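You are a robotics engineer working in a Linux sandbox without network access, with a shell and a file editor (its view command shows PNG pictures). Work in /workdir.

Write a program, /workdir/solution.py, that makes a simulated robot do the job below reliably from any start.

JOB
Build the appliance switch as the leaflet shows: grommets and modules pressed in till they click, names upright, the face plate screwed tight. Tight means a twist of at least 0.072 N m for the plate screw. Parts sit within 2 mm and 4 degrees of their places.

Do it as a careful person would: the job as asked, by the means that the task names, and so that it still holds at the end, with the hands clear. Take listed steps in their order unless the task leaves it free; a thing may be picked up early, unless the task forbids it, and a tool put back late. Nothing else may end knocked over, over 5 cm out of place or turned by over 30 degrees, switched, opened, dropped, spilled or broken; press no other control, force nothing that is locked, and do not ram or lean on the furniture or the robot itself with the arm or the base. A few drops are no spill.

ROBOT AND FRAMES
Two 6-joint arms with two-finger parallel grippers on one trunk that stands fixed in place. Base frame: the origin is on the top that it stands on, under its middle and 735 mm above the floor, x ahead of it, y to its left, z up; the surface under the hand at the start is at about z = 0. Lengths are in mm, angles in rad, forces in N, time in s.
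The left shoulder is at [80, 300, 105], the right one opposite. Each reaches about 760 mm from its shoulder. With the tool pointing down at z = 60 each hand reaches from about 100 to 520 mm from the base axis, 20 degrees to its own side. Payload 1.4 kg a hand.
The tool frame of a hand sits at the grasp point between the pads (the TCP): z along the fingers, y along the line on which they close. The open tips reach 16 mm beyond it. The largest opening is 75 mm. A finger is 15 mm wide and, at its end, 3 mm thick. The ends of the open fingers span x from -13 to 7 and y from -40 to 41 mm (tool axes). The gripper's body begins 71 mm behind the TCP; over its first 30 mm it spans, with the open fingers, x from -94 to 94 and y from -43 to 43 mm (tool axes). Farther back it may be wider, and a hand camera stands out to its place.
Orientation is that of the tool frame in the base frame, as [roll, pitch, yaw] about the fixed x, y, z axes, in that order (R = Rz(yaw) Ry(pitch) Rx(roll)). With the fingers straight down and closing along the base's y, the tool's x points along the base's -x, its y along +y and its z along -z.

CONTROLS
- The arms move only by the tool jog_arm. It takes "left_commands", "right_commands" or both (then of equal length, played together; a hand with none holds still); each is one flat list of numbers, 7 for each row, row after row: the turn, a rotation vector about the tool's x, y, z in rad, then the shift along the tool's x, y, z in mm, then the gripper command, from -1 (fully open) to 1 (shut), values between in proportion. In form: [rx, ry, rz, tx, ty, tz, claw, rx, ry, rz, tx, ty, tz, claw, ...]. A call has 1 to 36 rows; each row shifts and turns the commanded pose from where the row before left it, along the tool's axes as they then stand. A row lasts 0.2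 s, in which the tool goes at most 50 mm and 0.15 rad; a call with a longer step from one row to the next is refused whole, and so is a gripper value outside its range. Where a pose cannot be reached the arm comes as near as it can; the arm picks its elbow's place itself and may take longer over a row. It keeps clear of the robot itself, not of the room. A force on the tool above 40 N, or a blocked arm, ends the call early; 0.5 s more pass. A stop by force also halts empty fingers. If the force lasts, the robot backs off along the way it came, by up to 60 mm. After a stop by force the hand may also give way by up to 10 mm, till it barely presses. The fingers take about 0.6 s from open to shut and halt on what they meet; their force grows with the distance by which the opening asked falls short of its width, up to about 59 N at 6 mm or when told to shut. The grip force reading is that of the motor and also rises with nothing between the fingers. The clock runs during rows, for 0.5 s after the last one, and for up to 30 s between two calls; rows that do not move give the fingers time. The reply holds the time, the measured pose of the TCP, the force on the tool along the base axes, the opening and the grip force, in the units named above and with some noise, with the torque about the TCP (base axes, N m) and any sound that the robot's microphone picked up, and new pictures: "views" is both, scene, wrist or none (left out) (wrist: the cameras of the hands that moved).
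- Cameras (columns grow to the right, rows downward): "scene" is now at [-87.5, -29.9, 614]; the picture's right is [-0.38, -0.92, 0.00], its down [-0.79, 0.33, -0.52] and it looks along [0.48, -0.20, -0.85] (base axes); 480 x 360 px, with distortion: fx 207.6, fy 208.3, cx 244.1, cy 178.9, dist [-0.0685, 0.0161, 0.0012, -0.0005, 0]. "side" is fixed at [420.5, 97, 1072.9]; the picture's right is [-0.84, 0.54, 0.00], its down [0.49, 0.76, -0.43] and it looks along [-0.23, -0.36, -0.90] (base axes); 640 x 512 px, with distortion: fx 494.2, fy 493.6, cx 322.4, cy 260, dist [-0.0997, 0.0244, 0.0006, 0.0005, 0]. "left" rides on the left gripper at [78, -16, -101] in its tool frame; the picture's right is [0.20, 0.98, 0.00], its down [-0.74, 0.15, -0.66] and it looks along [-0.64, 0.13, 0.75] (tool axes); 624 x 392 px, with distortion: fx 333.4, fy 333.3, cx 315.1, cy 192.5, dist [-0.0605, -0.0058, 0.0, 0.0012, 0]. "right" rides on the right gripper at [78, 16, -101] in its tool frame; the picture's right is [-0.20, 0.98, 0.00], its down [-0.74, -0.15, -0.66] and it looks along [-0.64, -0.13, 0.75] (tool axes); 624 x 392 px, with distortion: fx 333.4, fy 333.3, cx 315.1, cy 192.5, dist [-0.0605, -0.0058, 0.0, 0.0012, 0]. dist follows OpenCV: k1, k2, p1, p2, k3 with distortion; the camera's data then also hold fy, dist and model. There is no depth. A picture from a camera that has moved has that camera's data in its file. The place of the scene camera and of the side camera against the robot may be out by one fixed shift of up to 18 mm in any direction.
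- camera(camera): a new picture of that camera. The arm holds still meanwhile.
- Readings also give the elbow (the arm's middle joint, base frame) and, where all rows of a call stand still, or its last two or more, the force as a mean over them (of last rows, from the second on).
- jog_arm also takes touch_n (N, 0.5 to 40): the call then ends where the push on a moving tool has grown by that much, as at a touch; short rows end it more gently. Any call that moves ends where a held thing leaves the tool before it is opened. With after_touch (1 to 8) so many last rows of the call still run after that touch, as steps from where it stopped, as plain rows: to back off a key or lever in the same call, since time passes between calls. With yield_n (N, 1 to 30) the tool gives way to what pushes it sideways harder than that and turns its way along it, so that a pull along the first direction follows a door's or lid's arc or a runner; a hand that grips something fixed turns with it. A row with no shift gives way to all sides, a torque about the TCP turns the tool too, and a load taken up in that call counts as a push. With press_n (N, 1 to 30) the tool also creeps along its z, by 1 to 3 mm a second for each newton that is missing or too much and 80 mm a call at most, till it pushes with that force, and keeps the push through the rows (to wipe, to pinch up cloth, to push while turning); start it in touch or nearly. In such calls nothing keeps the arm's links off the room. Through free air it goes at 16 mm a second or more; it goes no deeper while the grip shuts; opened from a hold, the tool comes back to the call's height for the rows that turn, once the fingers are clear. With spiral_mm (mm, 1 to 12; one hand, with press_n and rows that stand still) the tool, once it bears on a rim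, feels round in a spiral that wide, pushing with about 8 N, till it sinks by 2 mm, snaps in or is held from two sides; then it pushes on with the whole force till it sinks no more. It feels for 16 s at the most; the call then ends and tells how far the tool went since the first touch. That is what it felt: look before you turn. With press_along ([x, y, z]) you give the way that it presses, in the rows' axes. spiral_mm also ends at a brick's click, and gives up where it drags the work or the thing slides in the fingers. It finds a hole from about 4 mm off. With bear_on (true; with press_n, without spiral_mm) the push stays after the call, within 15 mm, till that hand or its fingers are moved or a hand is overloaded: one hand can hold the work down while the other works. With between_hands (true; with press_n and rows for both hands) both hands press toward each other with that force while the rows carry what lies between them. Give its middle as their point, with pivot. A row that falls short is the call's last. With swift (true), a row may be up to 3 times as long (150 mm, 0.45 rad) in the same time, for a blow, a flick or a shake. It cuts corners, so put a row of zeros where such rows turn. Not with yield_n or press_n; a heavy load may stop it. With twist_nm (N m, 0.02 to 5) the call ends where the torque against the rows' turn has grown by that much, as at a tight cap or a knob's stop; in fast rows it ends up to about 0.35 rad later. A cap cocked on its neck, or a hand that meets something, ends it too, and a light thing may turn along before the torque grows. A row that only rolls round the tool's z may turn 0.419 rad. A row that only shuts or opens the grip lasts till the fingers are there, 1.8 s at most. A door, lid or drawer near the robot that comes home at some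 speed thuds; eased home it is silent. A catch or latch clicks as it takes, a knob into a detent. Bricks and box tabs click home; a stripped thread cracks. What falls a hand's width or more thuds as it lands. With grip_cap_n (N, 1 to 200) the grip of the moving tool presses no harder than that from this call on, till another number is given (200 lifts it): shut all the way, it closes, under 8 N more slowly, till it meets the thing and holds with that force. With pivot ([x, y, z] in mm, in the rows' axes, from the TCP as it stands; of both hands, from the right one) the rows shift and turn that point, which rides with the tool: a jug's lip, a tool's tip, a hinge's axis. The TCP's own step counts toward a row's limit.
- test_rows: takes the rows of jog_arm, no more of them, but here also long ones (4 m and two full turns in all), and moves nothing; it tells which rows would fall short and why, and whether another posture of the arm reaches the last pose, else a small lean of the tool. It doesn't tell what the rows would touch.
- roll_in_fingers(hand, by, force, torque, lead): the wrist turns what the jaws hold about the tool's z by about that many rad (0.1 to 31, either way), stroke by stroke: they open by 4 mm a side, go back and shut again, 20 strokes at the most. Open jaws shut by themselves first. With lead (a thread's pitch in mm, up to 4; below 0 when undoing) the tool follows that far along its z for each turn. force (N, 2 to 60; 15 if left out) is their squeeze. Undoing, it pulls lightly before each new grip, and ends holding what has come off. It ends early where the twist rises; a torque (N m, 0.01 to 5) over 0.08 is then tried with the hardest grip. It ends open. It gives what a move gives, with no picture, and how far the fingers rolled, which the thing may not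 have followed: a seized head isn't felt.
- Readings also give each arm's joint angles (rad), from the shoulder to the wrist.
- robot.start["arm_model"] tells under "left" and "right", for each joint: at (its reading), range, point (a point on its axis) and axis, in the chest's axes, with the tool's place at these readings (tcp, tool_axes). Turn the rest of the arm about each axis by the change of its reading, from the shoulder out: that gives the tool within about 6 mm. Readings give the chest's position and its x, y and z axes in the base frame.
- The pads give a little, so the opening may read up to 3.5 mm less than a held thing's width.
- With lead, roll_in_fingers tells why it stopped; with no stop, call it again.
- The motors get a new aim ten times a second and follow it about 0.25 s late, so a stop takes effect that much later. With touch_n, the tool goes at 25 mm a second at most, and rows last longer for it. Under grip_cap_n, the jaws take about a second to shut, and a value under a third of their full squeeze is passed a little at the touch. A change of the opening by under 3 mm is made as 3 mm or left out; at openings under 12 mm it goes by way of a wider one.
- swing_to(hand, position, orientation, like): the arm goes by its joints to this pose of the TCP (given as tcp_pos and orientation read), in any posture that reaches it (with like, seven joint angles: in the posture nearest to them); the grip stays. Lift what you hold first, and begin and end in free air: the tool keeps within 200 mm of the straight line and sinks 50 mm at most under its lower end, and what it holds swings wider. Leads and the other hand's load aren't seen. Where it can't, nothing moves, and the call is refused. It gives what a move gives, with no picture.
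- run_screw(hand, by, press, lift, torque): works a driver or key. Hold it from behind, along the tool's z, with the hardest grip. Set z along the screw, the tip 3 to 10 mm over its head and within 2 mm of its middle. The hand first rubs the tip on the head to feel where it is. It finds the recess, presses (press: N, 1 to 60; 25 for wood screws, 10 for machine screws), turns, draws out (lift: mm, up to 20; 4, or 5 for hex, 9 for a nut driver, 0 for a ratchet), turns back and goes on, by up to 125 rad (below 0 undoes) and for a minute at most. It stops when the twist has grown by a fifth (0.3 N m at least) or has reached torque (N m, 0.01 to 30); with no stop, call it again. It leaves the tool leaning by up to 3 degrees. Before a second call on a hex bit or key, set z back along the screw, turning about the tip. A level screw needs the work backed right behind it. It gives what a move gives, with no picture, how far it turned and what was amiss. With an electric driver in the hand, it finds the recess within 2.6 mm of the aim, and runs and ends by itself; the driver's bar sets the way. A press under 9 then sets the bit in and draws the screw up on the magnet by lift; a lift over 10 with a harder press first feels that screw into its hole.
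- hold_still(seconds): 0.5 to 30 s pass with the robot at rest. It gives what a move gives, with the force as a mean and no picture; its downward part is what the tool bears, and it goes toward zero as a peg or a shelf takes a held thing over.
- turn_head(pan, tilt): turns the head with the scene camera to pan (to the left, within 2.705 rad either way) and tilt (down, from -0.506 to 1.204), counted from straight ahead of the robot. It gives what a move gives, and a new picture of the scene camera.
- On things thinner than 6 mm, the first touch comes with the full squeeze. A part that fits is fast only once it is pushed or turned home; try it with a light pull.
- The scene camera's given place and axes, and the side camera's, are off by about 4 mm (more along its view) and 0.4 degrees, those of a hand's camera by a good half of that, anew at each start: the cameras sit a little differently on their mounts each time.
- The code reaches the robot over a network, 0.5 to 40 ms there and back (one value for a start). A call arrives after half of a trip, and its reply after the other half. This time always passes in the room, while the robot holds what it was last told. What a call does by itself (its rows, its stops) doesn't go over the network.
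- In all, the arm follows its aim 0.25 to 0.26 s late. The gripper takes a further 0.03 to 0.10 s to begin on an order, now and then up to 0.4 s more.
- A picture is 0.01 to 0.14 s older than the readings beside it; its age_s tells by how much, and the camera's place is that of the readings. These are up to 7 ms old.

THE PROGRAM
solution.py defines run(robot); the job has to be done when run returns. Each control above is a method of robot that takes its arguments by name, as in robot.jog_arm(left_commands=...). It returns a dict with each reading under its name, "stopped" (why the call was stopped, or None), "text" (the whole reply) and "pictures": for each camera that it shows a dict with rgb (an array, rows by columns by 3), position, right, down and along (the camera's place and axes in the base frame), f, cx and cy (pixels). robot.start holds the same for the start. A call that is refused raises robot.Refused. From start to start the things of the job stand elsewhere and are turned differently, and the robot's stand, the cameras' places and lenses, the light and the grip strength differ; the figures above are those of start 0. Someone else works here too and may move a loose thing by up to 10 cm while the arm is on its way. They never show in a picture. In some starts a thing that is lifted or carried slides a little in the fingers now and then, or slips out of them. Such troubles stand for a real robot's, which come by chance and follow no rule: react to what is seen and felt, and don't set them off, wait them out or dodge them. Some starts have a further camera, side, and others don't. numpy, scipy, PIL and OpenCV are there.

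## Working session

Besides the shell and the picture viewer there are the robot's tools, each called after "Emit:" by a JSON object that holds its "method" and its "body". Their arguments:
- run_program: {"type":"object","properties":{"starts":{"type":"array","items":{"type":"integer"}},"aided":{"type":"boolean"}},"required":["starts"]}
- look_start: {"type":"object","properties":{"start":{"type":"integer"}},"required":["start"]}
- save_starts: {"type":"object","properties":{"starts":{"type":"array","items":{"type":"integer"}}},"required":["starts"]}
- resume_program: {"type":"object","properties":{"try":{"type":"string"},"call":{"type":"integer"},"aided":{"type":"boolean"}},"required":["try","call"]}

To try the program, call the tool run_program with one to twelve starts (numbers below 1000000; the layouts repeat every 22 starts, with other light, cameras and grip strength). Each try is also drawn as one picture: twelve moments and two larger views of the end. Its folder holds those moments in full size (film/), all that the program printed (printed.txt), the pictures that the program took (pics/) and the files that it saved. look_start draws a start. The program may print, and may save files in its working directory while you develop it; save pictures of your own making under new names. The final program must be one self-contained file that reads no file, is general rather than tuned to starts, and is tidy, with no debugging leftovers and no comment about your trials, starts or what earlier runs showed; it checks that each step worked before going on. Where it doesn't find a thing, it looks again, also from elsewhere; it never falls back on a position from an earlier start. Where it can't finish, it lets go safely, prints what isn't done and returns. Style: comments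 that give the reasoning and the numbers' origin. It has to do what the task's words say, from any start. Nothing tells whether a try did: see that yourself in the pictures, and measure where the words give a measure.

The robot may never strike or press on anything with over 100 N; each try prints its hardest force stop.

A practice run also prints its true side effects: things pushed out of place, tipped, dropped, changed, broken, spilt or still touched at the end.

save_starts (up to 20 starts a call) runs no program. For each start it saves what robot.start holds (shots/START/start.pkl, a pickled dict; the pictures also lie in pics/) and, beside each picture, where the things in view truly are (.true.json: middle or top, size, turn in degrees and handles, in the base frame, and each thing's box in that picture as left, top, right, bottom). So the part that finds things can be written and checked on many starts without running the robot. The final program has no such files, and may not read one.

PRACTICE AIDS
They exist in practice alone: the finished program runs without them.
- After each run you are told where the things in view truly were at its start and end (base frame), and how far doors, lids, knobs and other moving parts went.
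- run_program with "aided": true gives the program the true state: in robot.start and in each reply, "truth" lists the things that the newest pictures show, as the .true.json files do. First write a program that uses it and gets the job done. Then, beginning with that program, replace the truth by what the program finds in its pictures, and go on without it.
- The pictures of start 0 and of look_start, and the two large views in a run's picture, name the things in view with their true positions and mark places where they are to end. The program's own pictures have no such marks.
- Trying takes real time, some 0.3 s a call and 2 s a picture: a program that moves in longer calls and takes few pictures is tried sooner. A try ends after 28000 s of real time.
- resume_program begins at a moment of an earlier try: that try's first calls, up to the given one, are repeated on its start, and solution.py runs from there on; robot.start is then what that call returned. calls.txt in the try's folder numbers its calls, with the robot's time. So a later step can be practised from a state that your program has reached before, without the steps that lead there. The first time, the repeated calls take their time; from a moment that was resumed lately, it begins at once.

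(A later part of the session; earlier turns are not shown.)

```bash
cd /workdir && cat src/a_geometry.py src/b_arm.py
```

```text
"""Builds the appliance switch with the right arm, guided by that arm's hand camera."""
import itertools
from functools import partial

import cv2
import numpy as np
from scipy import ndimage, optimize
from scipy.spatial.transform import Rotation


class Failed(Exception):
    """A step that did not work; the message says what was seen or felt."""


# ---------------------------------------------------------------------------------------------
# Poses: 4 x 4 matrices, in mm and rad
# ---------------------------------------------------------------------------------------------

def turn(vector):
    return cv2.Rodrigues(np.asarray(vector, float))[0]


def pose(position=(0, 0, 0), rotation=None):
    T = np.eye(4)
    T[:3, 3] = position
    if rotation is not None:
        T[:3, :3] = rotation
    return T


def flat(x=0, y=0, z=0, yaw=0):
    return pose((x, y, z), turn([0, 0, yaw]))


def inverse(T):
    return pose(-T[:3, :3].T @ T[:3, 3], T[:3, :3].T)


def apply(T, points):
    return np.asarray(points, float) @ T[:3, :3].T + T[:3, 3]


def from_step(step):
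    """The pose for six numbers: a shift and a rotation vector."""
    return pose(step[:3], turn(step[3:]))


def to_step(T):
    return np.r_[T[:3, 3], Rotation.from_matrix(T[:3, :3]).as_rotvec()]


def gap(goal, now):
    """The shift and the turn, in base axes, that lead from one pose to another."""
    return np.r_[goal[:3, 3] - now[:3, 3], to_step(goal @ inverse(now))[3:]]


def moved(T, x=0, y=0, z=0):
    return pose((x, y, z)) @ T


def at_height(T, z):
    return moved(T, z=z - T[2, 3])


def yaw_of(T):
    return np.arctan2(T[1, 0], T[0, 0])


def tilt_of(T):
    return np.arccos(np.clip(T[2, 2], -1, 1))


def wrap(angle, period=2 * np.pi):
    return (angle + period / 2) % period - period / 2


def heading(angle):
    return np.array([np.cos(angle), np.sin(angle)])


def apart(A, B):
    """The distance of two poses, seen from above."""
    return np.linalg.norm(A[:2, 3] - B[:2, 3])


def hand_at(x, y, z, yaw, lean=0.0):
    """The tool pointing down, its camera looking along yaw; lean swings the tips that way."""
    return flat(x, y, z, yaw) @ pose(rotation=turn([0, np.pi - lean, 0]))


# ---------------------------------------------------------------------------------------------
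# The arm
# ---------------------------------------------------------------------------------------------

JOINTS = [0, 1, 3, 4, 5, 6]                                 # the third of the seven never moves
STIFFNESS = np.array([80, 80, 80, 10, 10, 10]) * 1e3        # N mm/rad: force read over lag read
FRICTION = np.array([5, 10, 11, 11, 7, 6]) * 1e-3           # rad by which a moving joint trails


def eased(rows):
    """Shares of a way, slow at both ends and nowhere faster than in so many even rows."""
    rows = int(np.ceil(rows * np.pi / 2)) + 1
    return (1 - np.cos(np.arange(1, rows + 1) * np.pi / rows)) / 2


class Chain:
    """The arm's kinematics, from robot.start["arm_model"]."""

    def __init__(self, start, side):
        model, chest = start["arm_model"][side], np.array(start["chest position"])
        self.rest = np.array(model["at"])[JOINTS]
        self.limits = np.array(model["range"])[JOINTS]
        self.points = np.array(model["point"])[JOINTS] + chest
        axes = np.array(model["axis"])[JOINTS]
        self.axes = axes / np.linalg.norm(axes, axis=1, keepdims=True)
        self.tool = pose(model["tcp"] + chest,
                         Rotation.from_matrix(np.transpose(model["tool_axes"])).as_matrix())

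    def forward(self, q):
        """The tool's pose and its Jacobian."""
        R, t, axes, points = np.eye(3), np.zeros(3), [], []
        for axis, point, angle in zip(self.axes, self.points, q - self.rest):
            axes.append(R @ axis)
            points.append(R @ point + t)
            R = R @ turn(axis * angle)
            t = points[-1] - R @ point
        T = pose(t, R) @ self.tool
        return T, np.vstack([np.cross(axes, T[:3, 3] - points).T, np.transpose(axes)])

    def solve(self, goal, q):
        """The joint angles near q that give this pose, or None."""
        for _ in range(40):
            T, J = self.forward(q)
            step = np.linalg.lstsq(J, gap(goal, T), rcond=None)[0]
            if abs(step).max() < 1e-5:
                return q
            q = q + step * min(1, 0.3 / abs(step).max())
        return None


class Arm:
    """Moves the hand to true poses in spite of joint offsets, sag and friction.

    A joint comes to rest short of its aim by sag + friction in the way it last went. The sag is
    tracked from move to move and both are added to the aim. Since rows are steps from the last
    commanded pose, that pose is kept here as well.
    """

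    def __init__(self, robot, side):
        self.robot, self.side = robot, side
        self.chain = Chain(robot.start, side)
        self.axis = self.chain.points[0, :2]        # where the arm's first joint stands
        self.offsets = np.zeros(6)                  # true joint angle minus reading
        self.sag = np.zeros(6)
        self.ring = 290                             # how far from its axis the hand swings freely
        self.claw = -1.0
        self.heard = ""
        self.read(robot.start)
        self.aim = self.q.copy()

    def read(self, reply):
        """Takes in a reply. Joint and pose readings are merged, each weighed by its noise."""
        self.reply = reply
        q = np.array(reply[self.side + "_joint angles"])[JOINTS]
        told = pose(reply[self.side + "_tcp_pos"],
                    Rotation.from_euler("xyz", reply[self.side + "_orientation"]).as_matrix())
        T, J = self.chain.forward(q)
        weight = 1 / np.array([0.15] * 3 + [1.5e-3] * 3)
        rows = np.vstack([J * weight[:, None], np.eye(6) / 0.7e-3])
        self.q = q + np.linalg.lstsq(rows, np.r_[gap(told, T) * weight, np.zeros(6)], rcond=None)[0]
        self.opening = reply[self.side + "_opening"]
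        self.heard += str(reply.get("heard", ""))

    @property
    def tool(self):
        return self.chain.forward(self.q + self.offsets)[0]

    def joints_for(self, goal, near=None, margin=0.02):
        """The readings at which the hand truly has this pose, or None if it is out of reach."""
        if near is None:
            # The posture at the start, swung toward the goal and rolled to its yaw.
            bearing = np.arctan2(*(goal[:2, 3] - self.axis)[::-1])
            near = np.r_[bearing, self.chain.rest[1:5], wrap(bearing - yaw_of(goal) + np.pi)]
        q = self.chain.solve(goal, near + self.offsets)
        if q is None:
            return None
        q = q - self.offsets
        low, high = self.chain.limits.T
        return q if ((q > low + margin) & (q < high - margin)).all() else None

    def leaned(self, goal):
        """The pose with the tips swung outward as far as the wrist's range makes necessary."""
        out = goal[:2, 3] - self.axis
        hinge = np.array([out[1], -out[0], 0]) / np.linalg.norm(out)
        for lean in np.arange(0, 0.9, 0.03):
            T = pose(goal[:3, 3], turn(lean * hinge) @ goal[:3, :3])
            if self.joints_for(T, margin=0.035) is not None:
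                return T
        raise Failed("a pose is out of reach")

    def rows(self, aims):
        """The rows through these joint aims, as jog_arm takes them; a still row is exactly zero."""
        poses = [self.chain.forward(aim)[0] for aim in [self.aim, *aims]]
        steps = [to_step(inverse(a) @ b).round(7) for a, b in zip(poses, poses[1:])]
        return {self.side + "_commands": [float(value) for step in steps
                                          for value in (*step[3:], *step[:3], self.claw)]}

    def send(self, aims, **options):
        """Plays a list of joint aims, one to a row."""
        for first in range(0, len(aims), 36):
            some = aims[first:first + 36]
            self.read(self.robot.jog_arm(**self.rows(some), **options))
            if self.reply["stopped"] or any("out of reach" in key for key in self.reply):
                self.aim = self.q.copy()
                raise Failed(self.reply["stopped"] or "a pose was out of reach")
            self.aim = some[-1]

    def anchor(self):
        """Makes the commanded pose known: swing_to is the one control that sets it outright."""
        self.aim = self.q + self.sag
        T = self.chain.forward(self.aim)[0]
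        self.read(self.robot.swing_to(
            hand=self.side, position=T[:3, 3].tolist(),
            orientation=Rotation.from_matrix(T[:3, :3]).as_euler("xyz").tolist(),
            like=self.reply[self.side + "_joint angles"]))

    def path(self, start, goal, pace, q):
        """Joint angles along a straight line, eased at both ends, at most pace mm to a row."""
        step = gap(goal, start)
        rows = max(np.linalg.norm(step[:3]) / pace, np.linalg.norm(step[3:]) / min(0.13, pace / 200))
        path = []
        for share in eased(rows):
            q = self.joints_for(pose(start[:3, 3] + share * step[:3],
                                     turn(share * step[3:]) @ start[:3, :3]), q)
            if q is None:
                raise Failed("a pose on the way is out of reach")
            path.append(q)
        return path

    def move(self, *goals, pace=40, learn=True, **options):
        """Goes through these poses along straight lines."""
        start, path = self.tool, [self.q]
        for goal in goals:
            path += self.path(start, goal, pace, path[-1])
            start = goal
        self.follow(path, learn, **options)

    def swing(self, start, end):
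        """Joint angles straight from one posture to another, eased at both ends."""
        poses = [self.chain.forward(q)[0] for q in np.linspace(start, end, 11)]
        steps = np.array([to_step(inverse(a) @ b) for a, b in zip(poses, poses[1:])])
        rows = 10 * max(np.linalg.norm(steps[:, :3], axis=1).max() / 40,
                        np.linalg.norm(steps[:, 3:], axis=1).max() / 0.13)
        return [start + share * (end - start) for share in eased(rows)]

    def way_out(self, T, height):
        """The poses that lead from T up to a height and in to where the arm can swing freely."""
        way = [T]
        if T[2, 3] < height - 3:
            way.append(self.leaned(at_height(T, height)))
        if self.reach(T) > self.ring + 1:
            way.append(self.leaned(self.drawn_in(way[-1], self.ring)))
        return way

    def reach(self, T):
        return np.linalg.norm(T[:2, 3] - self.axis)

    def drawn_in(self, T, reach):
        return moved(T, *((T[:2, 3] - self.axis) * min(0, reach / self.reach(T) - 1)))

    def route(self, goal, height=105):
        """The way to a pose over the top of what is on the table, the TCP at this height or more."""
        start, goal, path = self.tool, self.leaned(goal), [self.q]
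        out, back = self.way_out(start, height), self.way_out(goal, height)[::-1]
        for a, b in zip(out, out[1:]):
            path += self.path(a, b, 40, path[-1])
        path += self.swing(path[-1], self.joints_for(back[0]))
        for a, b in zip(back, back[1:]):
            path += self.path(a, b, 40, path[-1])
        return path

    def travel(self, goal, height=105):
        self.follow(self.route(goal, height))

    def keeps_off_itself(self, goal):
        """Asks the robot whether it can go there. It only ever minds poses near the arm's foot."""
        if self.reach(goal) > 200:
            return True
        path = self.route(self.drawn_in(goal, self.reach(goal) - 4))
        aims = [path[k] + self.sag for k in np.linspace(0, len(path) - 1, 12).astype(int)]
        return "fall short" not in self.robot.test_rows(**self.rows(aims))["text"]

    def follow(self, path, learn=True, **options):
        """Plays a path of joint angles. In touch with things, learn is to be off."""
        lag, aims, ways = self.aim - self.q - self.sag, [], np.zeros(6)
        for before, q in zip(path, path[1:]):
            # A joint that turns about first has to be led through its friction; one that hardly
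            # moves keeps its lag, as breaking it loose would only scatter it.
            share = np.clip(abs(q - before) / 0.004, 0, 1)
            lag = lag + share * (np.sign(q - before) * FRICTION * 0.8 - lag)
            ways = ways + share * (np.sign(q - before) - ways)
            aims.append(q + self.sag + np.clip(lag, -1.5 * FRICTION, 1.5 * FRICTION))
        self.send(aims, **options)
        if learn:
            self.sag += 0.3 * abs(ways) * (self.aim - self.q - self.sag - ways * FRICTION)

    def shake(self, q, used=True):
        """Brings the joints in use to q by a dying shake, which frees them from their friction."""
        aim = np.where(used, q + self.sag, self.aim)
        swing = FRICTION * [1, 1, -1, 1, 1, 1] * used       # the elbow against shoulder and wrist
        self.send([aim + swing * size * (-1) ** k for k, size in enumerate(np.linspace(2.8, 0.9, 10))]
                  + [aim])
        self.sag += 0.6 * (self.aim - self.q - self.sag) * used

    def jacobian(self, point):
        """For a point that rides with the tool."""
        T, J = self.chain.forward(self.q + self.offsets)
        J[:3] += np.cross(J[3:].T, T[:3, :3] @ point).T
        return J

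    def settle(self, goal, point=(0, 0, 0), within=0.45, above=0.0, tries=7, afresh=True):
        """Brings a point of the tool to where the goal pose has it, within so many mm.

        With above, it stops that much higher, on the arc on which sink() then comes to the goal.
        """
        allowed = np.array([within, within, 2 * within, 0.015, 0.015, 0.008])
        target = self.joints_for(goal, self.q)
        if target is None:
            raise Failed("a pose is out of reach")
        if afresh:
            self.shake(target + np.eye(6)[1] * above / self.jacobian(point)[2, 1])
        for _ in range(tries):
            J = self.jacobian(point)
            if above:
                J = J - np.outer(J[:, 1], J[2]) / J[2, 1]
            J = J / allowed[:, None]
            error = J @ (target - self.q)
            if abs(error).max() < 1:
                return True
            # Each joint that is shaken comes to rest some 1.5 mrad off: use those that leave least.
            options = []
            for used in map(np.array, itertools.product((False, True), repeat=6)):
                if used.any() and not (above and used[1]):
                    change = np.zeros(6)
                    change[used] = np.linalg.lstsq(J[:, used], error, rcond=None)[0]
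                    left = np.sum((error - J @ change) ** 2) + np.sum((1.2e-3 * J[:, used]) ** 2)
                    options.append((left + 0.01 * used.sum() + np.sum((change / 0.03) ** 2), change, used))
            _, change, used = min(options, key=lambda option: option[0])
            self.shake(self.q + change, used)
        return False

    def sink(self, depth, point=(0, 0, 0)):
        """Lowers the hand by the shoulder alone. The other joints stay stuck, so the line is kept."""
        change = -depth / self.jacobian(point)[2, 1]
        aim = self.aim.copy()
        aim[1] = self.q[1] + self.sag[1] + change + np.sign(change) * FRICTION[1]
        rows = 2 + int(abs(depth) / 3)
        self.send([self.aim + (aim - self.aim) * (k + 1) / rows for k in range(rows)])

    def level(self, height, within=0.8):
        """Brings the TCP to a height that it is near already."""
        for _ in range(5):
            if abs(self.tool[2, 3] - height) < within:
                break
            self.sink(self.tool[2, 3] - height)
            self.sag[1] += 0.7 * np.clip(height - self.tool[2, 3], -2, 2) / self.jacobian((0, 0, 0))[2, 1]

    def lag_for(self, force, point=(0, 0, 0)):
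        """How far the aims must lie beyond the joints for this force at a point of the tool."""
        return self.jacobian(point)[:3].T @ force / STIFFNESS

    def ramp(self, aim, rows):
        self.send([self.aim + (aim - self.aim) * (k + 1) / rows for k in range(rows)])

    def ask(self, opening):
        """Sets the opening in mm for the rows to come; 0 is the hardest grip."""
        self.claw = float(np.clip(1 - opening / 37.5, -1, 1))

    def grip(self, opening):
        self.ask(opening)
        self.send([self.aim])
```

```bash
cd /workdir && cat src/c_vision.py src/d_shapes.py
```

```text
# ---------------------------------------------------------------------------------------------
# Seeing: shapes are lists of edge points, laid over a picture and fitted to its edges
# ---------------------------------------------------------------------------------------------

class Shape:
    """Points on a thing's edges with the edges' directions, and the blocks that may hide them."""

    def __init__(self, *parts):
        self.points, self.along, self.facing = (np.zeros((0, 3)) for _ in range(3))
        self.blocks = []                            # (pose, half size)
        for shape, T in parts:
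            self.add(apply(T, shape.points), shape.along @ T[:3, :3].T, shape.facing @ T[:3, :3].T)
            self.blocks += [(T @ B, half) for B, half in shape.blocks]

    def add(self, points, along, facing=(0, 0, 0)):
        self.points = np.vstack([self.points, points])
        self.along = np.vstack([self.along, np.broadcast_to(along, points.shape)])
        self.facing = np.vstack([self.facing, np.broadcast_to(facing, points.shape)])

    def line(self, a, b, count, trim=1.5, facing=(0, 0, 0)):
        """The ends are left out: corners are rounded and blurred."""
        a, b = np.array(a, float), np.array(b, float)
        length = np.linalg.norm(b - a)
        way, piece = (b - a) / length, (length - 2 * trim) / count
        self.add(a + np.outer(trim + (np.arange(count) + 0.5) * piece, way), way * piece, facing)

    def rectangle(self, x, y, z, half_x, half_y, spacing):
        corners = [(x + a * half_x, y + b * half_y, z) for a, b in ((-1, -1), (1, -1), (1, 1), (-1, 1))]
        for a, b, half in zip(corners, corners[1:] + corners[:1], (half_x, half_y) * 2):
            self.line(a, b, max(2, round(2 * half / spacing)))

    def circle(self, x, y, z, radius, count, front_only=False):
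        angle = np.arange(count) * 2 * np.pi / count
        out = np.c_[np.cos(angle), np.sin(angle), np.zeros(count)]
        self.add(np.array([x, y, z]) + radius * out, np.cross([0, 0, 0.3 * radius], out), out * front_only)

    def block(self, xs, ys, zs):
        spans = np.array([xs, ys, zs], float)
        self.blocks.append((pose(spans.mean(1)), abs(spans[:, 1] - spans[:, 0]) / 2))

    def hides(self, points, eye):
        """Which points lie behind a block. Blocks are taken 0.15 mm smaller to spare their edges."""
        hidden = np.zeros(len(points), bool)
        for B, half in self.blocks:
            back = inverse(B)
            start = apply(back, points)
            ray = apply(back, eye) - start + 1e-9
            a, b = (0.15 - half - start) / ray, (half - 0.15 - start) / ray
            hidden |= np.maximum(np.minimum(a, b).max(1), 0) < np.minimum(np.maximum(a, b).min(1), 1)
        return hidden

    def seen_from(self, eye):
        return ~self.hides(self.points, eye) & (((eye - self.points) * self.facing).sum(1) >= 0)


class View:
    """A picture, the camera's pose, and what stands in front of the things."""

    def __init__(self, picture, camera):
        self.image = picture["rgb"].astype(np.float32) / 255
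        self.focal = np.array([picture["f"], picture.get("fy", picture["f"])])
        self.centre = np.array([picture["cx"], picture["cy"]])
        self.lens = np.array(picture.get("dist", np.zeros(5)), float)
        self.camera = camera
        self.free = np.ones(self.image.shape[:2], np.uint8)

    def pixels(self, points):
        """Where points given in the camera's frame show (OpenCV's lens model)."""
        xy = points[..., :2] / np.maximum(points[..., 2:], 1.0)
        x, y = xy[..., :1], xy[..., 1:]
        r2 = np.minimum(x * x + y * y, 2.5)         # the model folds back far outside the picture
        k1, k2, p1, p2, k3 = self.lens
        skew = np.concatenate([2 * p1 * x * y + p2 * (r2 + 2 * x * x),
                               p1 * (r2 + 2 * y * y) + 2 * p2 * x * y], -1)
        return (xy * (1 + r2 * (k1 + r2 * (k2 + r2 * k3))) + skew) * self.focal + self.centre

    def project(self, points):
        return self.pixels(apply(inverse(self.camera), points))

    def cover(self, points, margin=3):
        """Marks the outline of these points, grown by margin pixels, as not to be used."""
        hull = cv2.convexHull(np.clip(self.project(points), -3000, 3000).round().astype(np.int32))
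        cv2.fillConvexPoly(self.free, hull, 0)
        cv2.polylines(self.free, [hull], True, 0, 2 * margin)

    def is_free(self, pixels, border=3):
        u, v = np.moveaxis(np.clip(pixels, -1, 9999).round().astype(int), -1, 0)
        rows, columns = self.free.shape
        inside = (u >= border) & (u < columns - border) & (v >= border) & (v < rows - border)
        return inside & (self.free[v * inside, u * inside] > 0)

    def sample(self, pixels):
        grid = pixels.reshape(len(pixels), -1, 2).astype(np.float32)
        values = cv2.remap(self.image, grid, None, cv2.INTER_CUBIC, borderMode=cv2.BORDER_REPLICATE)
        return values.reshape(*pixels.shape[:-1], 3)

    def colours(self, points):
        """The colours at those of the points that show."""
        pixels = self.project(points)
        return self.sample(pixels)[self.is_free(pixels)]

    def visible(self, shape, T, front=None):
        """The numbers of the shape's points that show, with the shape at T."""
        eye, points = self.camera[:3, 3], apply(T, shape.points)
        shown = self.is_free(self.project(points)) & shape.seen_from(apply(inverse(T), eye))
        if front is not None:
            shown &= ~front.hides(points, eye)
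        return np.nonzero(shown)[0]

    def edges(self, points, along, reach):
        """For each edge point: the normal, the nearest clear edge within reach pixels along that
        normal, and that edge's contrast."""
        pixels = self.project(points)
        tangent = self.project(points + along / 2) - self.project(points - along / 2)
        normal = tangent[:, ::-1] * [1, -1] / (np.linalg.norm(tangent, axis=1, keepdims=True) + 1e-9)
        steps = np.arange(-reach - 1.5, reach + 1.51, 0.5)
        profile = self.sample(pixels[:, None, None] + normal[:, None, None] * steps[:, None, None]
                              + tangent[:, None, None] * np.linspace(-0.4, 0.4, 5)[:, None]).mean(2)
        slope = np.linalg.norm(profile[:, 2:] - profile[:, :-2], axis=2)
        peak = (slope[:, 1:-1] > slope[:, :-2]) & (slope[:, 1:-1] >= slope[:, 2:])
        contrast = peak * slope[:, 1:-1] / (np.linalg.norm(profile[:, 2:-2], axis=2) + 0.1)
        steps = steps[2:-2]
        best = (np.minimum(contrast, 0.2) * np.exp(-0.5 * (steps / (0.6 * reach)) ** 2)).argmax(1)
        each = np.arange(len(points))
        a, b, c = (slope[each, best + k] for k in range(3))
        shift = steps[best] + 0.25 * (a - c) / np.minimum(a - 2 * b + c, -1e-6)   # parabola's top
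        return normal, pixels + normal * np.clip(shift, -reach, reach)[:, None], contrast[each, best]


class Fit:
    """A shape fitted to a view's edges, starting from a guess.

    spread holds the guess's standard deviations (three shifts, three turns, the shape's axes).
    The result: pose; known, the inverse covariance that the edges alone give; shown, the share of
    the shape's edge points that are in view; match, the share of those that lie on an edge.
    """

    def __init__(self, view, shape, guess, spread, reaches=(6, 4, 3, 2), front=None):
        self.pose, self.known, self.match = guess, np.zeros((6, 6)), 0.0
        prior = np.diag(1 / np.square(spread))
        nudges = np.array([0.01] * 3 + [1e-4] * 3)
        for reach in reaches:
            shown = view.visible(shape, self.pose, front)
            eye = apply(inverse(self.pose), view.camera[:3, 3])
            self.shown = len(shown) / max(1, shape.seen_from(eye).sum())
            if len(shown) < 6:
                self.match = 0.0
                return
            points = shape.points[shown]
            normal, found, contrast = view.edges(apply(self.pose, points),
                                                 shape.along[shown] @ self.pose[:3, :3].T, reach)

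            def misses(T):
                return ((view.project(apply(T, points)) - found) * normal).sum(1)

            for _ in range(3):
                miss = misses(self.pose)
                J = np.transpose([misses(self.pose @ from_step(step)) - miss
                                  for step in np.diag(nudges)]) / nudges
                # An edge is good to about 0.4 px; faint and far-off ones count for less.
                weight = np.clip((contrast - 0.015) / 0.08, 0, 1) / (1 + (miss / (0.2 * reach)) ** 2) / 0.4 ** 2
                self.known = J.T @ (J * weight[:, None])
                pull = J.T @ (weight * miss) + prior @ to_step(inverse(guess) @ self.pose)
                self.pose = self.pose @ from_step(-np.linalg.solve(self.known + prior, pull))
            self.match = np.mean((abs(misses(self.pose)) < 0.9) & (contrast > 0.025))


def search(view, shape, around, radius, yaws, cell=1.5, count=1, least=0.15):
    """Tries the shape at all places within radius of a pose and turned by all yaws about the
    vertical. Gives the best places' (score, pose), where 1 is an edge under every point.

    The picture is redrawn as seen from above for each height at which the shape has level edges.
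    Edge directions are kept as complex numbers of twice their angle, so that dark-to-light and
    light-to-dark agree and crossing edges count against a place.
    """
    shape = Shape((shape, pose(rotation=around[:3, :3])))
    level = abs(shape.along[:, 2]) < 0.3 * np.linalg.norm(shape.along, axis=1)
    points, along = shape.points[level], shape.along[level]
    heights = np.round(points[:, 2] / cell) * cell
    rim, half = int(np.linalg.norm(points[:, :2], axis=1).max() / cell) + 1, int(radius / cell)
    steps, size = np.arange(-half - rim, half + rim + 1) * cell, 2 * half + 1
    fields = {}
    for height in set(heights):
        grid = np.stack(np.broadcast_arrays(steps[:, None], steps, height), -1) + around[:3, 3]
        pixels = view.project(grid)
        top = cv2.GaussianBlur(np.sqrt(np.maximum(view.sample(pixels), 0)), (0, 0), 0.7)
        slope = (cv2.Sobel(top, -1, 0, 1) + 1j * cv2.Sobel(top, -1, 1, 0)).astype(np.complex64)
        field = (slope ** 2).sum(2) / ((abs(slope) ** 2).sum(2) + 0.15 ** 2) * view.is_free(pixels)
        fields[height] = ndimage.gaussian_filter(field, 0.6)
    eye = view.camera[:3, 3] - around[:3, 3]
    scores = np.zeros((len(yaws), size, size), np.float32)
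    for score, yaw in zip(scores, yaws):
        seen = shape.seen_from(apply(flat(yaw=-yaw), eye))[level]
        cells = np.round(apply(flat(yaw=yaw), points[seen])[:, :2] / cell).astype(int) + rim
        phases = -np.exp(-2j * (np.arctan2(along[seen, 1], along[seen, 0]) + yaw)) / seen.sum()
        for (i, j), height, phase in zip(cells, heights[seen], phases.astype(np.complex64)):
            score += (fields[height][i:i + size, j:j + size] * phase).real
    best = scores.max(0)
    peaks = np.argwhere((best == ndimage.maximum_filter(best, int(16 / cell) | 1)) & (best > least))
    found = []
    for i, j in sorted(peaks, key=lambda peak: -best[tuple(peak)])[:count]:
        turned = around @ pose(rotation=turn(around[2, :3] * yaws[scores[:, i, j].argmax()]))
        found.append((best[i, j], moved(turned, (i - half) * cell, (j - half) * cell)))
    return found


# ---------------------------------------------------------------------------------------------
# The things. Sizes are measured from close pictures. Each frame lies in the middle of the thing's
# underside, with x toward the leaflet's top; the box's lies on the table under it.
# ---------------------------------------------------------------------------------------------

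FLOOR, LEDGE, RIM = 22.0, 48.0, 60.0        # heights in the box
THICK = 8.0                                 # of yokes and plate
RAILS = 18.0                                # the height at which they are laid out
ROWS = (32.0, -32.0)                        # x of the top and the bottom row
WINDOWS = (40.5, 13.5, -13.5, -40.5)        # y of a row's places, left to right
HOLES = ((12.0, 28.0), (12.0, -28.0))       # for the grommets
POSTS = (60.3, -60.3)                       # y of the screws' posts and of the pins
BEZEL = (17.0, 28.6)                        # a module's white part, over its foot
FLANGE = (7.0, 16.0)                        # a grommet's wide part, over its foot
TIPS = 15.5                                 # the fingertips' reach beyond the TCP


def box_shape():
    box = Shape()
    box.rectangle(0, 0, 2, 114.9, 114.9, 10)                    # mat
    box.rectangle(0, 0, 20, 100, 100, 8)                        # board
    box.line((88, -100, 20), (88, 100, 20), 24)                 # red stripe
    for height, half in ((20, 69.65), (59.6, 69.65), (59.6, 67.3)):
        box.rectangle(0, 0, height, half, half, 8)              # walls
    box.block((-100, 100), (-100, 100), (2, 20))
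    box.block((-67.3, 67.3), (-67.3, 67.3), (20, FLOOR))
    for side, (x, y), post in zip((1, -1), HOLES, POSTS):
        box.circle(x, y, FLOOR, 10, 20)
        box.circle(0, post, RIM, 5.1, 12)
        box.line((-67.3, 54.6 * side, 47.8), (67.3, 54.6 * side, 47.8), 18)
        wall = (67.3 * side, 69.65 * side)
        box.block((-69.65, 69.65), wall, (20, 59.6))
        box.block(wall, (-69.65, 69.65), (20, 59.6))
        box.block((-67.3, 67.3), (54.6 * side, 67.3 * side), (45.8, 47.8))
    return box


def frame_shape(half_x, half_y, windows, window_half, hole):
    """A flat part with windows in a line and a hole at each end."""
    frame = Shape()
    for height in (0.3, THICK - 0.3):                           # the edges are slightly rounded
        frame.rectangle(0, 0, height, half_x, half_y, 8)
        for x, y in windows:
            frame.rectangle(x, y, height, *window_half, 7)
    for y in POSTS:
        frame.circle(0, y, THICK - 0.3, hole, 8)
    for axis, half in enumerate((half_x, half_y)):
        middles = sorted({window[axis] for window in windows})
        ends = [-half] + [m + s * window_half[axis] for m in middles for s in (-1, 1)] + [half]
        for bar in zip(ends[::2], ends[1::2]):
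            spans = [(-half_x, half_x), (-half_y, half_y), (0.3, THICK - 0.3)]
            spans[axis] = bar
            frame.block(*spans)
    return frame


def module_shape():
    module, (low, high) = Shape(), BEZEL
    for height in BEZEL:
        module.rectangle(0, 0, height, 19.05, 12.3, 6)
    module.rectangle(0, 0, 0, 17.1, 10.85, 6)
    for a, b in itertools.product((-1, 1), repeat=2):
        module.line((17.1 * a, 10.85 * b, 0), (17.1 * a, 10.85 * b, low), 3)
    # The rocker lies flat at first and then rises toward the name. On the side that faces the
    # camera its outline is where it meets the bezel, on the other side it is its upper edge.
    crest = [(-14, high + 1.5), (-3.5, high + 1.5), (6.2, high + 4.9)]
    for side in (-1, 1):
        module.line((-14, 9.1 * side, high), (6.2, 9.1 * side, high), 4, facing=(0, side, 0))
        for (x0, z0), (x1, z1) in zip(crest, crest[1:]):
            module.line((x0, 9.1 * side, z0), (x1, 9.1 * side, z1), 2, 1, facing=(0, -side, 0))
    for (x, z), side in ((crest[0], -1), (crest[2], 1)):
        module.line((x, -9.1, high), (x, 9.1, high), 3, facing=(side, 0, 0))
        module.line((x, -9.1, z), (x, 9.1, z), 3, facing=(-side, 0, 0))
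    module.block((-19.05, 19.05), (-12.3, 12.3), BEZEL)
    module.block((-17.1, 17.1), (-10.85, 10.85), (0, low))
    module.block((0, 6.2), (-9.1, 9.1), (high, high + 3.5))
    return module


def grommet_shape():
    grommet, (low, high) = Shape(), FLANGE
    grommet.circle(0, 0, high, 6.8, 12)                         # bore
    grommet.circle(0, 0, high, 11.02, 24)                       # top, chamfered
    grommet.circle(0, 0, 13.8, 12.91, 24)
    grommet.circle(0, 0, low, 12.91, 24, front_only=True)
    grommet.circle(0, 0, 0, 9.43, 16, front_only=True)          # stem
    for k, (radius, top) in itertools.product(range(4), ((11.6, high), (12.9, 13.8))):
        half = np.array([radius / np.sqrt(2)] * 2 + [(top - low) / 2])
        grommet.blocks.append((flat(0, 0, (top + low) / 2, k * np.pi / 8), half))
    return grommet


def screw_shape():
    """The shank, as it shows to a camera that looks along its y. The fingers hide the head."""
    screw = Shape()
    for side in (-1, 1):
        screw.line((2.05 * side, 0, 0), (2.05 * side, 0, 13), 6, 0.5)
    screw.circle(0, 0, 0, 2.05, 8, front_only=True)
    screw.circle(0, 0, 16, 4.5, 12, front_only=True)
    screw.block((-1.5, 1.5), (-1.5, 1.5), (0, 16))
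    return screw


def cuboid_shape(half_x, half_y, height):
    cuboid = Shape()
    for z in (0.2, height - 0.2):
        cuboid.rectangle(0, 0, z, half_x, half_y, 6)
    for x, y in itertools.product((-half_x, half_x), (-half_y, half_y)):
        cuboid.line((x, y, 0), (x, y, height), round(height / 10))
    cuboid.block((-half_x, half_x), (-half_y, half_y), (0, height))
    return cuboid


def finger_edges(opening, eye):
    """The fingers' outlines in the tool's frame. The inner one shows only from beside it."""
    fingers = Shape()
    for side in (-1, 1):
        tip, nail, knee, root, far_tip, far_root = (np.array([
            (5.02, 0.05, 14.59), (5.9, 2.7, 14.68), (6.21, 7.55, -13.25), (6.38, 25.51, -56.35),
            (-7.86, -0.18, 11.97), (-49.33, 2.12, -36.19)]) + [0, opening / 2, 0]) * [1, side, 1]
        fingers.line(tip, nail, 1, 0.5)
        fingers.line(nail, knee, 6)
        fingers.line(knee, root, 8, 3)
        if side * (tip[1] - eye[1]) > 8:
            fingers.line(tip, far_tip, 2)
            fingers.line(far_tip, far_root, 10, 3)
    return fingers


def hand_hulls(opening):
    """Convex pieces that enclose the fingers and their carriage, in the tool's frame."""
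    hulls = [list(itertools.product((-90, -5), (-62, 62), (-75, -60)))]
    # Cuts through a finger: its far side (x), its thickness (y) and where the cut lies (z).
    cuts = ((-7, 2.9, TIPS), (-30, 7.6, -13.3), (-70, 25.5, -56.4), (-70, 25.5, -71))
    for side, pair in itertools.product((-1, 1), zip(cuts, cuts[1:])):
        hulls.append([(x, side * (opening / 2 + y), z) for far, thick, z in pair
                      for x in (6.3, far) for y in (0, thick)])
    return hulls


def hand_points(opening):
    """Points on the fingers and on the gripper's body with its camera, in the tool's frame."""
    body = list(itertools.product((-94, 105), (-58, 58), (-140, -71)))
    return np.vstack([np.linspace(a, b, 10) for hull in hand_hulls(opening)[1:] + [body]
                      for a, b in itertools.combinations(hull, 2)])


BOX = box_shape()
YOKE = frame_shape(24, 65.5, [(0, y) for y in WINDOWS], (17.4, 11.4), 2.4)
PLATE = frame_shape(73, 73, [(x, 0) for x in ROWS], (19.8, 53.5), 2.7)
MODULE = module_shape()
GROMMET = grommet_shape()
SCREW = screw_shape()
BLOCK = cuboid_shape(15, 35, 20)            # the screws stand in it
STAND = cuboid_shape(35, 52.5, 70)          # the driver stands in it
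```

```bash
cd /workdir && cat src/e_eye.py src/f_table.py
```

```text
# ---------------------------------------------------------------------------------------------
# The hand camera, and the calibration of camera and joints against the box
# ---------------------------------------------------------------------------------------------

# The camera's place on the tool, and its right, down and forward axes, from the robot's data.
MOUNT = pose((78, 16, -101), Rotation.from_matrix(np.transpose(
    [(-0.20, 0.98, 0.00), (-0.74, -0.15, -0.66), (-0.64, -0.13, 0.75)])).as_matrix())


class Eye:
    """Takes pictures and knows where they truly were taken from.

    The hand's true pose differs from the reading mainly by a fixed offset in each joint. These
    offsets, the camera's seat and the box's place are solved together from pictures of the
    fingers (which give the seat) and of the box (which stands level on the table).
    """

    def __init__(self, arm):
        self.arm, self.mount, self.box = arm, MOUNT, None
        self.sightings = []         # (joint readings or None, fitted pose in the camera, weights)

    def picture(self):
        reply = self.arm.robot.camera(camera=self.arm.side)
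        self.arm.heard += str(reply.get("heard", ""))
        return reply["pictures"][self.arm.side]

    def look(self):
        view = View(self.picture(), self.arm.tool @ self.mount)
        view.q = self.arm.q
        for hull in hand_hulls(self.arm.opening):
            view.cover(apply(self.arm.tool, hull))
        return view

    def note(self, view, fit, q, floor):
        """Keeps a fit for the calibration; floor is what no fit can beat (play in the joints)."""
        covariance = np.linalg.inv(fit.known + 1e-6 * np.eye(6))
        seen = inverse(view.camera) @ fit.pose
        lever = np.array([to_step(inverse(seen) @ from_step(step) @ seen) for step in np.diag(floor)])
        weights = np.linalg.cholesky(np.linalg.inv(covariance + lever.T @ lever)).T
        self.sightings.append((q, seen, weights))

    def calibrate(self):
        arm = self.arm
        self.note_fingers()
        arm.ask(0)                                  # shut fingers hide least
        self.seek_box()
        # From three sides and at several heights and leans, so that every joint takes new angles.
        for place in ((-140, 30, 145, -0.3), (-40, -40, 140, -1.5), (40, 0, 125, -1.6), (0, 40, 140, 1.5),
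                      (-70, 60, 125, 1.2), (-100, -60, 200, 0.2, 0.2), (0, -20, 110, -1.57)):
            arm.travel(self.box @ hand_at(*place))
            view = self.look()
            fit = Fit(view, BOX, self.box, [5] * 3 + [0.03] * 3, (12, 8, 6, 4, 3, 2))
            if fit.match > 0.6:
                self.note_box(view, fit)
        if len(self.sightings) < 6:
            raise Failed("the box does not show well enough to calibrate by")

    def seek_box(self):
        """Looks for the box from one place after another, first straight ahead of the arm."""
        for bearing, reach in itertools.product((0, -0.4, 0.4, -0.8, 0.8), (270, 190)):
            self.arm.travel(hand_at(*(self.arm.axis + reach * heading(bearing)), 150, bearing), 130)
            view = self.look()
            fit = find_box(view, flat(*(self.arm.axis + (reach + 10) * heading(bearing))))
            if fit:
                return self.note_box(view, fit)
        raise Failed("the box is not to be found")

    def find_box_again(self, shape):
        """For a box that has been moved, with all that is in it by now."""
        for place in ((-110, 0, 135, 0), (-40, -60, 135, -1.4), (-40, 60, 135, 1.4)):
            self.arm.travel(self.arm.drawn_in(self.box @ hand_at(*place), self.arm.ring), 130)
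            fit = find_box(self.look(), self.box, shape)
            if fit:
                self.box = flat(*fit.pose[:2, 3], 0, yaw_of(fit.pose))
                return
        raise Failed("the box is not to be found")

    def note_fingers(self):
        view = View(self.picture(), self.mount)
        fit = Fit(view, finger_edges(self.arm.opening, self.mount[:3, 3]), np.eye(4),
                  [2.5] * 3 + [0.005] * 3, (10, 8, 6, 4, 3, 2))
        if fit.match > 0.6:
            self.note(view, fit, None, [0.1] * 3 + [1e-3] * 3)
            self.solve()

    def note_box(self, view, fit):
        self.box = fit.pose if self.box is None else self.box
        self.note(view, fit, view.q, [0.4] * 3 + [2.5e-3] * 3)
        self.solve()

    def solve(self):
        box = np.eye(4) if self.box is None else self.box
        # Joints are out by up to some degrees, the camera's seat by 2 mm and a third of a degree.
        spread = np.array([0.002] + [0.03] * 5 + [2.5] * 3 + [0.006] * 3)

        def misses(x):
            mount, out = MOUNT @ from_step(x[6:12]), [x[:12] / spread]
            for q, seen, weights in self.sightings:
                thing = np.eye(4) if q is None else (
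                    inverse(self.arm.chain.forward(q + x[:6])[0]) @ flat(x[12], x[13], 0, x[14]))
                out.append(weights @ to_step(inverse(seen) @ inverse(mount) @ thing))
            return np.concatenate(out)

        x = np.r_[self.arm.offsets, to_step(inverse(MOUNT) @ self.mount), box[:2, 3], yaw_of(box)]
        x = optimize.least_squares(misses, x, x_scale=np.r_[spread, 5, 5, 0.02],
                                   loss="soft_l1", f_scale=2.0, max_nfev=15).x
        self.arm.offsets, self.mount = x[:6], MOUNT @ from_step(x[6:12])
        if self.box is not None:
            self.box = flat(x[12], x[13], 0, x[14])


def find_box(view, around, shape=BOX):
    """Finds the box with a camera that may still be tilted by some degrees from its reading."""
    camera, fits = view.camera, []
    for pitch, roll in itertools.product(np.radians([-4, 0, 4]), repeat=2):
        view.camera = pose(camera[:3, 3], turn([roll, pitch, 0]) @ camera[:3, :3])
        for _, T in search(view, shape, around, 130, np.radians(np.arange(-45, 45, 3)), cell=4, least=0):
            # The box is nearly square; its top is the side with the red stripe.
            T = max((T @ flat(yaw=k * np.pi / 2) for k in range(4)), key=lambda T: redness(view, T))
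            fit = Fit(view, shape, T, [20] * 3 + [0.1] * 3, (14, 10, 8, 6, 4, 3, 2))
            fit.pose = camera @ inverse(view.camera) @ fit.pose
            fits.append(fit)
    view.camera = camera
    fits = [fit for fit in fits if fit.match > 0.55 and fit.shown > 0.4 and redness(view, fit.pose) > 0.5]
    return max(fits, key=lambda fit: fit.match, default=None)


def redness(view, box):
    """The share of the stripe's places in view that are red."""
    points = np.array([(94, y, 20) for y in range(-96, 97, 4)], float)
    points = points[~BOX.hides(points, apply(inverse(box), view.camera[:3, 3]))]
    colours = view.colours(apply(box, points)) if len(points) else np.zeros((0, 3))
    red = colours[:, 0] - colours[:, 1] > 2 * abs(colours[:, 1] - colours[:, 2]) + 0.06
    return red.sum() / max(len(colours), 4)


# ---------------------------------------------------------------------------------------------
# What lies where
# ---------------------------------------------------------------------------------------------

ROUND = 12          # the turns of a round thing: it is gripped from one of so many sides
SURE = 0.74         # true fits have over 0.78 of their points on edges, false ones up to 0.72
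LEAFLET = 155       # how far behind the box's middle the leaflet stands, at the least
OTHER_JOB = 400     # how far to its left the things of another job begin


class Kind:
    """A kind of loose thing.

    turns tells in how many ways about z it looks alike, lies at which heights it may lie. A part
    is gripped across its x, where it is width wide, with the fingertips tips over its underside.
    """

    def __init__(self, name, shape, size, turns, lies=(0.0,), width=None, tips=None, clicks=False):
        self.name, self.shape, self.size, self.turns, self.lies = name, shape, np.array(size), turns, lies
        self.width, self.tips, self.clicks = width, tips, clicks
        # Places and turns are searched in steps that move the outline by about a cell.
        radius = np.hypot(*self.size[:2]) / 2
        self.cell = 1.5 if radius < 20 else 2.0 if radius < 50 else 3.0
        self.yaws = np.arange(0, 2 * np.pi / turns, 2.2 * self.cell / radius) if turns < ROUND else [0.0]

    def fit(self, view, T, height=1.5, front=None):
        """Fits the shape, taking it to lie about as it does at T, within so much in height."""
        tilt = 0.01 if tilt_of(T) < 0.04 else 0.04
        return Fit(view, self.shape, T, [4, 4, height, tilt, tilt, 0.15 if self.turns < ROUND else 0.01],
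                   (6, 4, 3, 2), front)


GROMMETS = Kind("grommet", GROMMET, (26, 26, 16), ROUND, width=26, tips=9.0, clicks=True)
YOKES = Kind("yoke", YOKE, (48, 131, THICK), 2, (RAILS, 0.0), width=48, tips=-3.5)
MODULES = Kind("module", MODULE, (38.1, 24.6, 33.5), 1, width=38.1, tips=22.0, clicks=True)
PLATES = Kind("face plate", PLATE, (146, 146, THICK), 2, (RAILS, 0.0), width=24.4, tips=-1.5)
SCREWS = Kind("screw", SCREW, (9, 9, 20), ROUND, width=9, tips=13.5)
BLOCKS = Kind("screw block", BLOCK, (30, 70, 20), 2)
STANDS = Kind("driver's stand", STAND, (70, 105, 70), 2)
SMALL, FLAT, WOODEN = (GROMMETS, MODULES), (YOKES, PLATES), (BLOCKS, STANDS)

# The rockers' colours as shares of the bezel's white, in the leaflet's order.
COLOURS = {"oven": (0.74, 0.24, 0.22), "hob": (0.91, 0.5, 0.23), "hood": (0.58, 0.58, 0.59),
           "tap": (0.93, 0.78, 0.22), "fridge": (0.26, 0.37, 0.64), "freezer": (0.2, 0.2, 0.2),
           "dishes": (0.31, 0.54, 0.34), "wine": (0.42, 0.31, 0.54)}
FOREIGN = 0.25      # a colour that is more unlike them all is no rocker's

# Where the hand goes to look (x, y, z, yaw and lean in the box's frame). The first places show the
# driver's stand, the next all that is laid out to the right twice, clear of the fingers, and the
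# next the rack to the left.
STAND_VIEWS = ((-73, -192, 140, 0.45), (-138, -249, 140, -0.9, 0.2), (-99, -125, 140, 0.15, 0.2))
RIGHT_VIEWS = ((0, -160, 110, -1.5), (-20, -200, 140, -1.5), (-60, -240, 110, -0.3), (-80, -260, 110, -1.2),
               (-100, -260, 140, -1.8), (-220, -200, 110, 0), (-80, -100, 110, -1.8))
LEFT_VIEWS = ((-165, 170, 130, 1.57), (-80, 170, 130, 1.57), (-20, 160, 130, 1.3))
OTHER_VIEWS = ((0, -70, 130, -0.6), (-130, -130, 130, -0.9), (-200, -280, 130, -1.6), (-140, -20, 130, -1.7),
               (-140, 20, 130, 1.7), (0, 70, 130, 0.6), (-120, 250, 130, 1.0), (-220, 200, 130, 1.6))


def rocker_colour(view, T):
    """The rocker's colour as a share of the bezel's white, or None where they don't show.

    Gloss only ever lightens a colour, so the darker of the rocker's two faces is taken. The
    colour bleeds into the narrow bezel, so the whitest places on that are taken.
    """
    high = BEZEL[1]
    faces = [view.colours(apply(T, [(x + dx, y, high + z) for dx in (-1.5, 1.5) for y in (-5, 0, 5)]))
             for x, z in ((-9, 1.5), (1, 3))]
    bezel = view.colours(apply(T, [(x, y, high) for x in (-16.5, 17) for y in range(-9, 10, 3)]))
    if min(map(len, [*faces, bezel])) < 4:
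        return None
    white = bezel[np.argsort(bezel.min(1))[-3:]].mean(0)
    return min((np.median(face, 0) for face in faces), key=np.sum) / np.maximum(white, 0.02)


def unlike(colour, name):
    """How far a colour is from that of this module, with some gloss or shade on it."""
    true = np.array(COLOURS[name])
    gloss, shade = np.meshgrid(np.arange(-0.15, 0.7, 0.05), np.arange(0.55, 1.16, 0.05))
    seen = (true + gloss[..., None] * (1 - true)) * shade[..., None]
    return (np.linalg.norm(seen - colour, axis=2) + 0.2 * abs(gloss) + 0.2 * abs(shade - 1)).min()


class Thing:
    def __init__(self, kind, T):
        self.kind, self.pose = kind, T
        self.distance, self.match, self.colours = np.inf, 0.0, []

    def block(self):
        return self.pose @ pose((0, 0, self.kind.size[2] / 2)), self.kind.size / 2

    def note(self, view, fit):
        """Takes in a sighting; the nearest one gives the pose."""
        distance = np.linalg.norm(view.camera[:3, 3] - fit.pose[:3, 3])
        if distance < self.distance + 30:
            level = tilt_of(self.pose) < 0.04
            self.pose = flat(*fit.pose[:3, 3], yaw_of(fit.pose)) if level else fit.pose
            self.distance = distance
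        self.match = max(self.match, fit.match)
        colour = rocker_colour(view, fit.pose) if self.kind is MODULES else None
        if colour is not None:
            self.colours.append(colour)

    def unlike(self, name):
        """Over all sightings; one that is far off, as at a shadow's edge, does not decide."""
        return np.mean([min(unlike(colour, name), 0.3) for colour in self.colours] or [np.inf])


class Table:
    """The box with what is in it, and the loose things as the hand camera last saw them."""

    def __init__(self, eye):
        self.eye, self.arm, self.things = eye, eye.arm, []
        self.layout = None                          # where the box stood at first
        self.built = BOX                            # in the box's frame
        self.names = list(COLOURS)                  # of the modules that are not in yet

    def all(self, kind):
        return [thing for thing in self.things if thing.kind is kind]

    def forget(self, thing):
        self.things = [other for other in self.things if other is not thing]

    def work(self):
        """The box and what is in it, in the base frame."""
        return Shape((self.built, self.eye.box))

    def scan(self, view, kinds):
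        """Enters the things of these kinds that show in the near part of a view."""
        ahead = apply(view.camera, (0, -30, 250))
        for kind in kinds:
            radius, count = 250 if kind in WOODEN else 190, 10 if kind in SMALL else 3
            for height in kind.lies:
                for _, T in search(view, kind.shape, flat(*ahead[:2], height), radius, kind.yaws, kind.cell, count):
                    self.enter(view, kind, T)

    def may_lie(self, kind, T):
        """False in the box, in the leaflet's pictures, at the other job and out of reach."""
        x, y, _ = apply(inverse(self.layout), T[:3, 3])
        return (abs(apply(inverse(self.eye.box), T[:3, 3])[:2]).max() > 95 and y < OTHER_JOB
                and x < LEAFLET + (40 if y < -280 else 0) and self.arm.reach(T) < (600 if kind is STANDS else 540))

    def enter(self, view, kind, T):
        """Enters a thing if it does lie at about T."""
        fit = kind.fit(view, T)
        if kind is MODULES and fit.match > 0.5:
            # The outline is the same either way round, but the rocker is darker than the name.
            def merit(fit):
                colour = rocker_colour(view, fit.pose)
                return fit.match - (0.5 if colour is None else colour.min())
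            fit = max(fit, kind.fit(view, fit.pose @ flat(yaw=np.pi)), key=merit)
        # Plain blocks have few edges, which floor boards and furniture can mimic.
        if fit.match < SURE + 0.08 * (kind in WOODEN) or fit.shown < 0.6 or not self.may_lie(kind, fit.pose):
            return
        new = Thing(kind, T)
        new.note(view, fit)
        if kind is MODULES and min(map(new.unlike, COLOURS)) > FOREIGN:
            return
        for thing in self.things:
            distance = apart(thing.pose, fit.pose)
            if thing.kind is kind and distance < 12:
                return thing.note(view, fit)
            if distance < (kind.size[:2].min() + thing.kind.size[:2].min()) / 2 - 4:
                # Two things cannot be in one place: the better fit stays.
                if thing.match > fit.match + 0.03:
                    return
                self.forget(thing)
        self.things.append(new)

    def confirm(self, thing, view, radius):
        """Takes a thing's pose afresh from a close view. If it is gone, it is forgotten."""
        kind = thing.kind
        guesses = [thing.pose] + [T for _, T in search(view, kind.shape, thing.pose, radius, [0.0], kind.cell)]
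        # Far from the box the calibrated height may be out by a centimetre.
        fit = max((kind.fit(view, T, 4, self.work()) for T in guesses), key=lambda fit: fit.match)
        if fit.match < SURE - 0.06 or fit.shown < 0.25:
            self.forget(thing)
            self.scan(view, [kind])
            raise Failed(f"the {kind.name} is not where it was seen")
        thing.distance = np.inf
        thing.note(view, fit)

    def look_from(self, T):
        """Looks from a pose, or from nearer the arm's axis if the driver is or may be in the way."""
        arm = self.arm
        if not self.all(STANDS) or clearance(apply(T, hand_points(0)), self.obstacles()) < 15:
            T = arm.drawn_in(T, arm.ring)
        arm.ask(0)                                  # shut fingers hide least
        arm.travel(T)
        return self.eye.look()

    def scan_from(self, place, kinds):
        self.scan(self.look_from(self.layout @ hand_at(*place)), kinds)
        if self.all(STANDS):
            # The hand's corners lie 115 mm from the TCP, the driver's 30 mm from its middle.
            self.arm.ring = min(340, *(self.arm.reach(stand.pose) - 150 for stand in self.all(STANDS)))

    def survey(self):
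        self.layout = self.eye.box
        for place in STAND_VIEWS:
            if not self.all(STANDS):
                self.scan_from(place, WOODEN)
        for place in RIGHT_VIEWS:
            self.scan_from(place, SMALL + WOODEN)
        for place in LEFT_VIEWS:
            self.scan_from(place, FLAT)

    def choose(self, kind, name):
        """The thing to take, or None. Names are given out to all modules at once, by colour."""
        things = self.all(kind)
        if kind is MODULES and things:
            costs = np.array([[thing.unlike(other) for thing in things] for other in self.names])
            for row, column in zip(*optimize.linear_sum_assignment(np.minimum(costs, FOREIGN))):
                if self.names[row] == name and costs[row, column] < FOREIGN:
                    return things[column]
            return None
        best = max((thing.match for thing in things), default=0)
        return min((thing for thing in things if thing.match > best - 0.12), default=None,
                   key=lambda thing: apart(thing.pose, self.eye.box))

    def find(self, kind, name=None):
        """Gives a thing, looking for it from one place after another if it is not known."""
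        usual = LEFT_VIEWS if kind in FLAT else RIGHT_VIEWS
        others = [place for place in OTHER_VIEWS + RIGHT_VIEWS + LEFT_VIEWS if place not in usual]
        for place in (*usual, *others):
            # Grey is told from glossy black, or yellow from orange, only once both have been seen.
            doubtful = name and len(self.all(kind)) < len(self.names) and place in usual
            if self.choose(kind, name) and not doubtful:
                break
            self.scan_from(place, [kind])
        thing = self.choose(kind, name)
        if thing is None:
            raise Failed(f"no {kind.name} is to be found")
        return thing

    def obstacles(self, but=None):
        """Blocks that the hand has to keep off, besides the box."""
        blocks = [thing.block() for thing in self.things if thing is not but]
        blocks += [(stand.pose @ pose((0, 0, 150)), np.array([23, 23, 80])) for stand in self.all(STANDS)]
        # The leaflet stands behind box and screw block, and leans back by 25 degrees or more.
        foot = max([LEAFLET - 8] + [apply(inverse(self.layout), block.pose[:3, 3])[0] + 25
                                    for block in self.all(BLOCKS)])
        leaflet = self.layout @ pose((foot, 0, 0), turn([0, np.radians(25), 0])) @ pose((50, -20, 170))
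        return blocks + [(leaflet, np.array([50, 240, 170])), (pose((0, 0, -50)), np.array([2e3, 2e3, 50]))]


def clearance(points, blocks):
    """The least distance of the points from the blocks; below 0 where they are inside."""
    least = np.inf
    for B, half in blocks:
        beyond = abs(apply(inverse(B), points)) - half
        least = min(least, (np.linalg.norm(np.maximum(beyond, 0), axis=1) + np.minimum(beyond.max(1), 0)).min())
    return least
```

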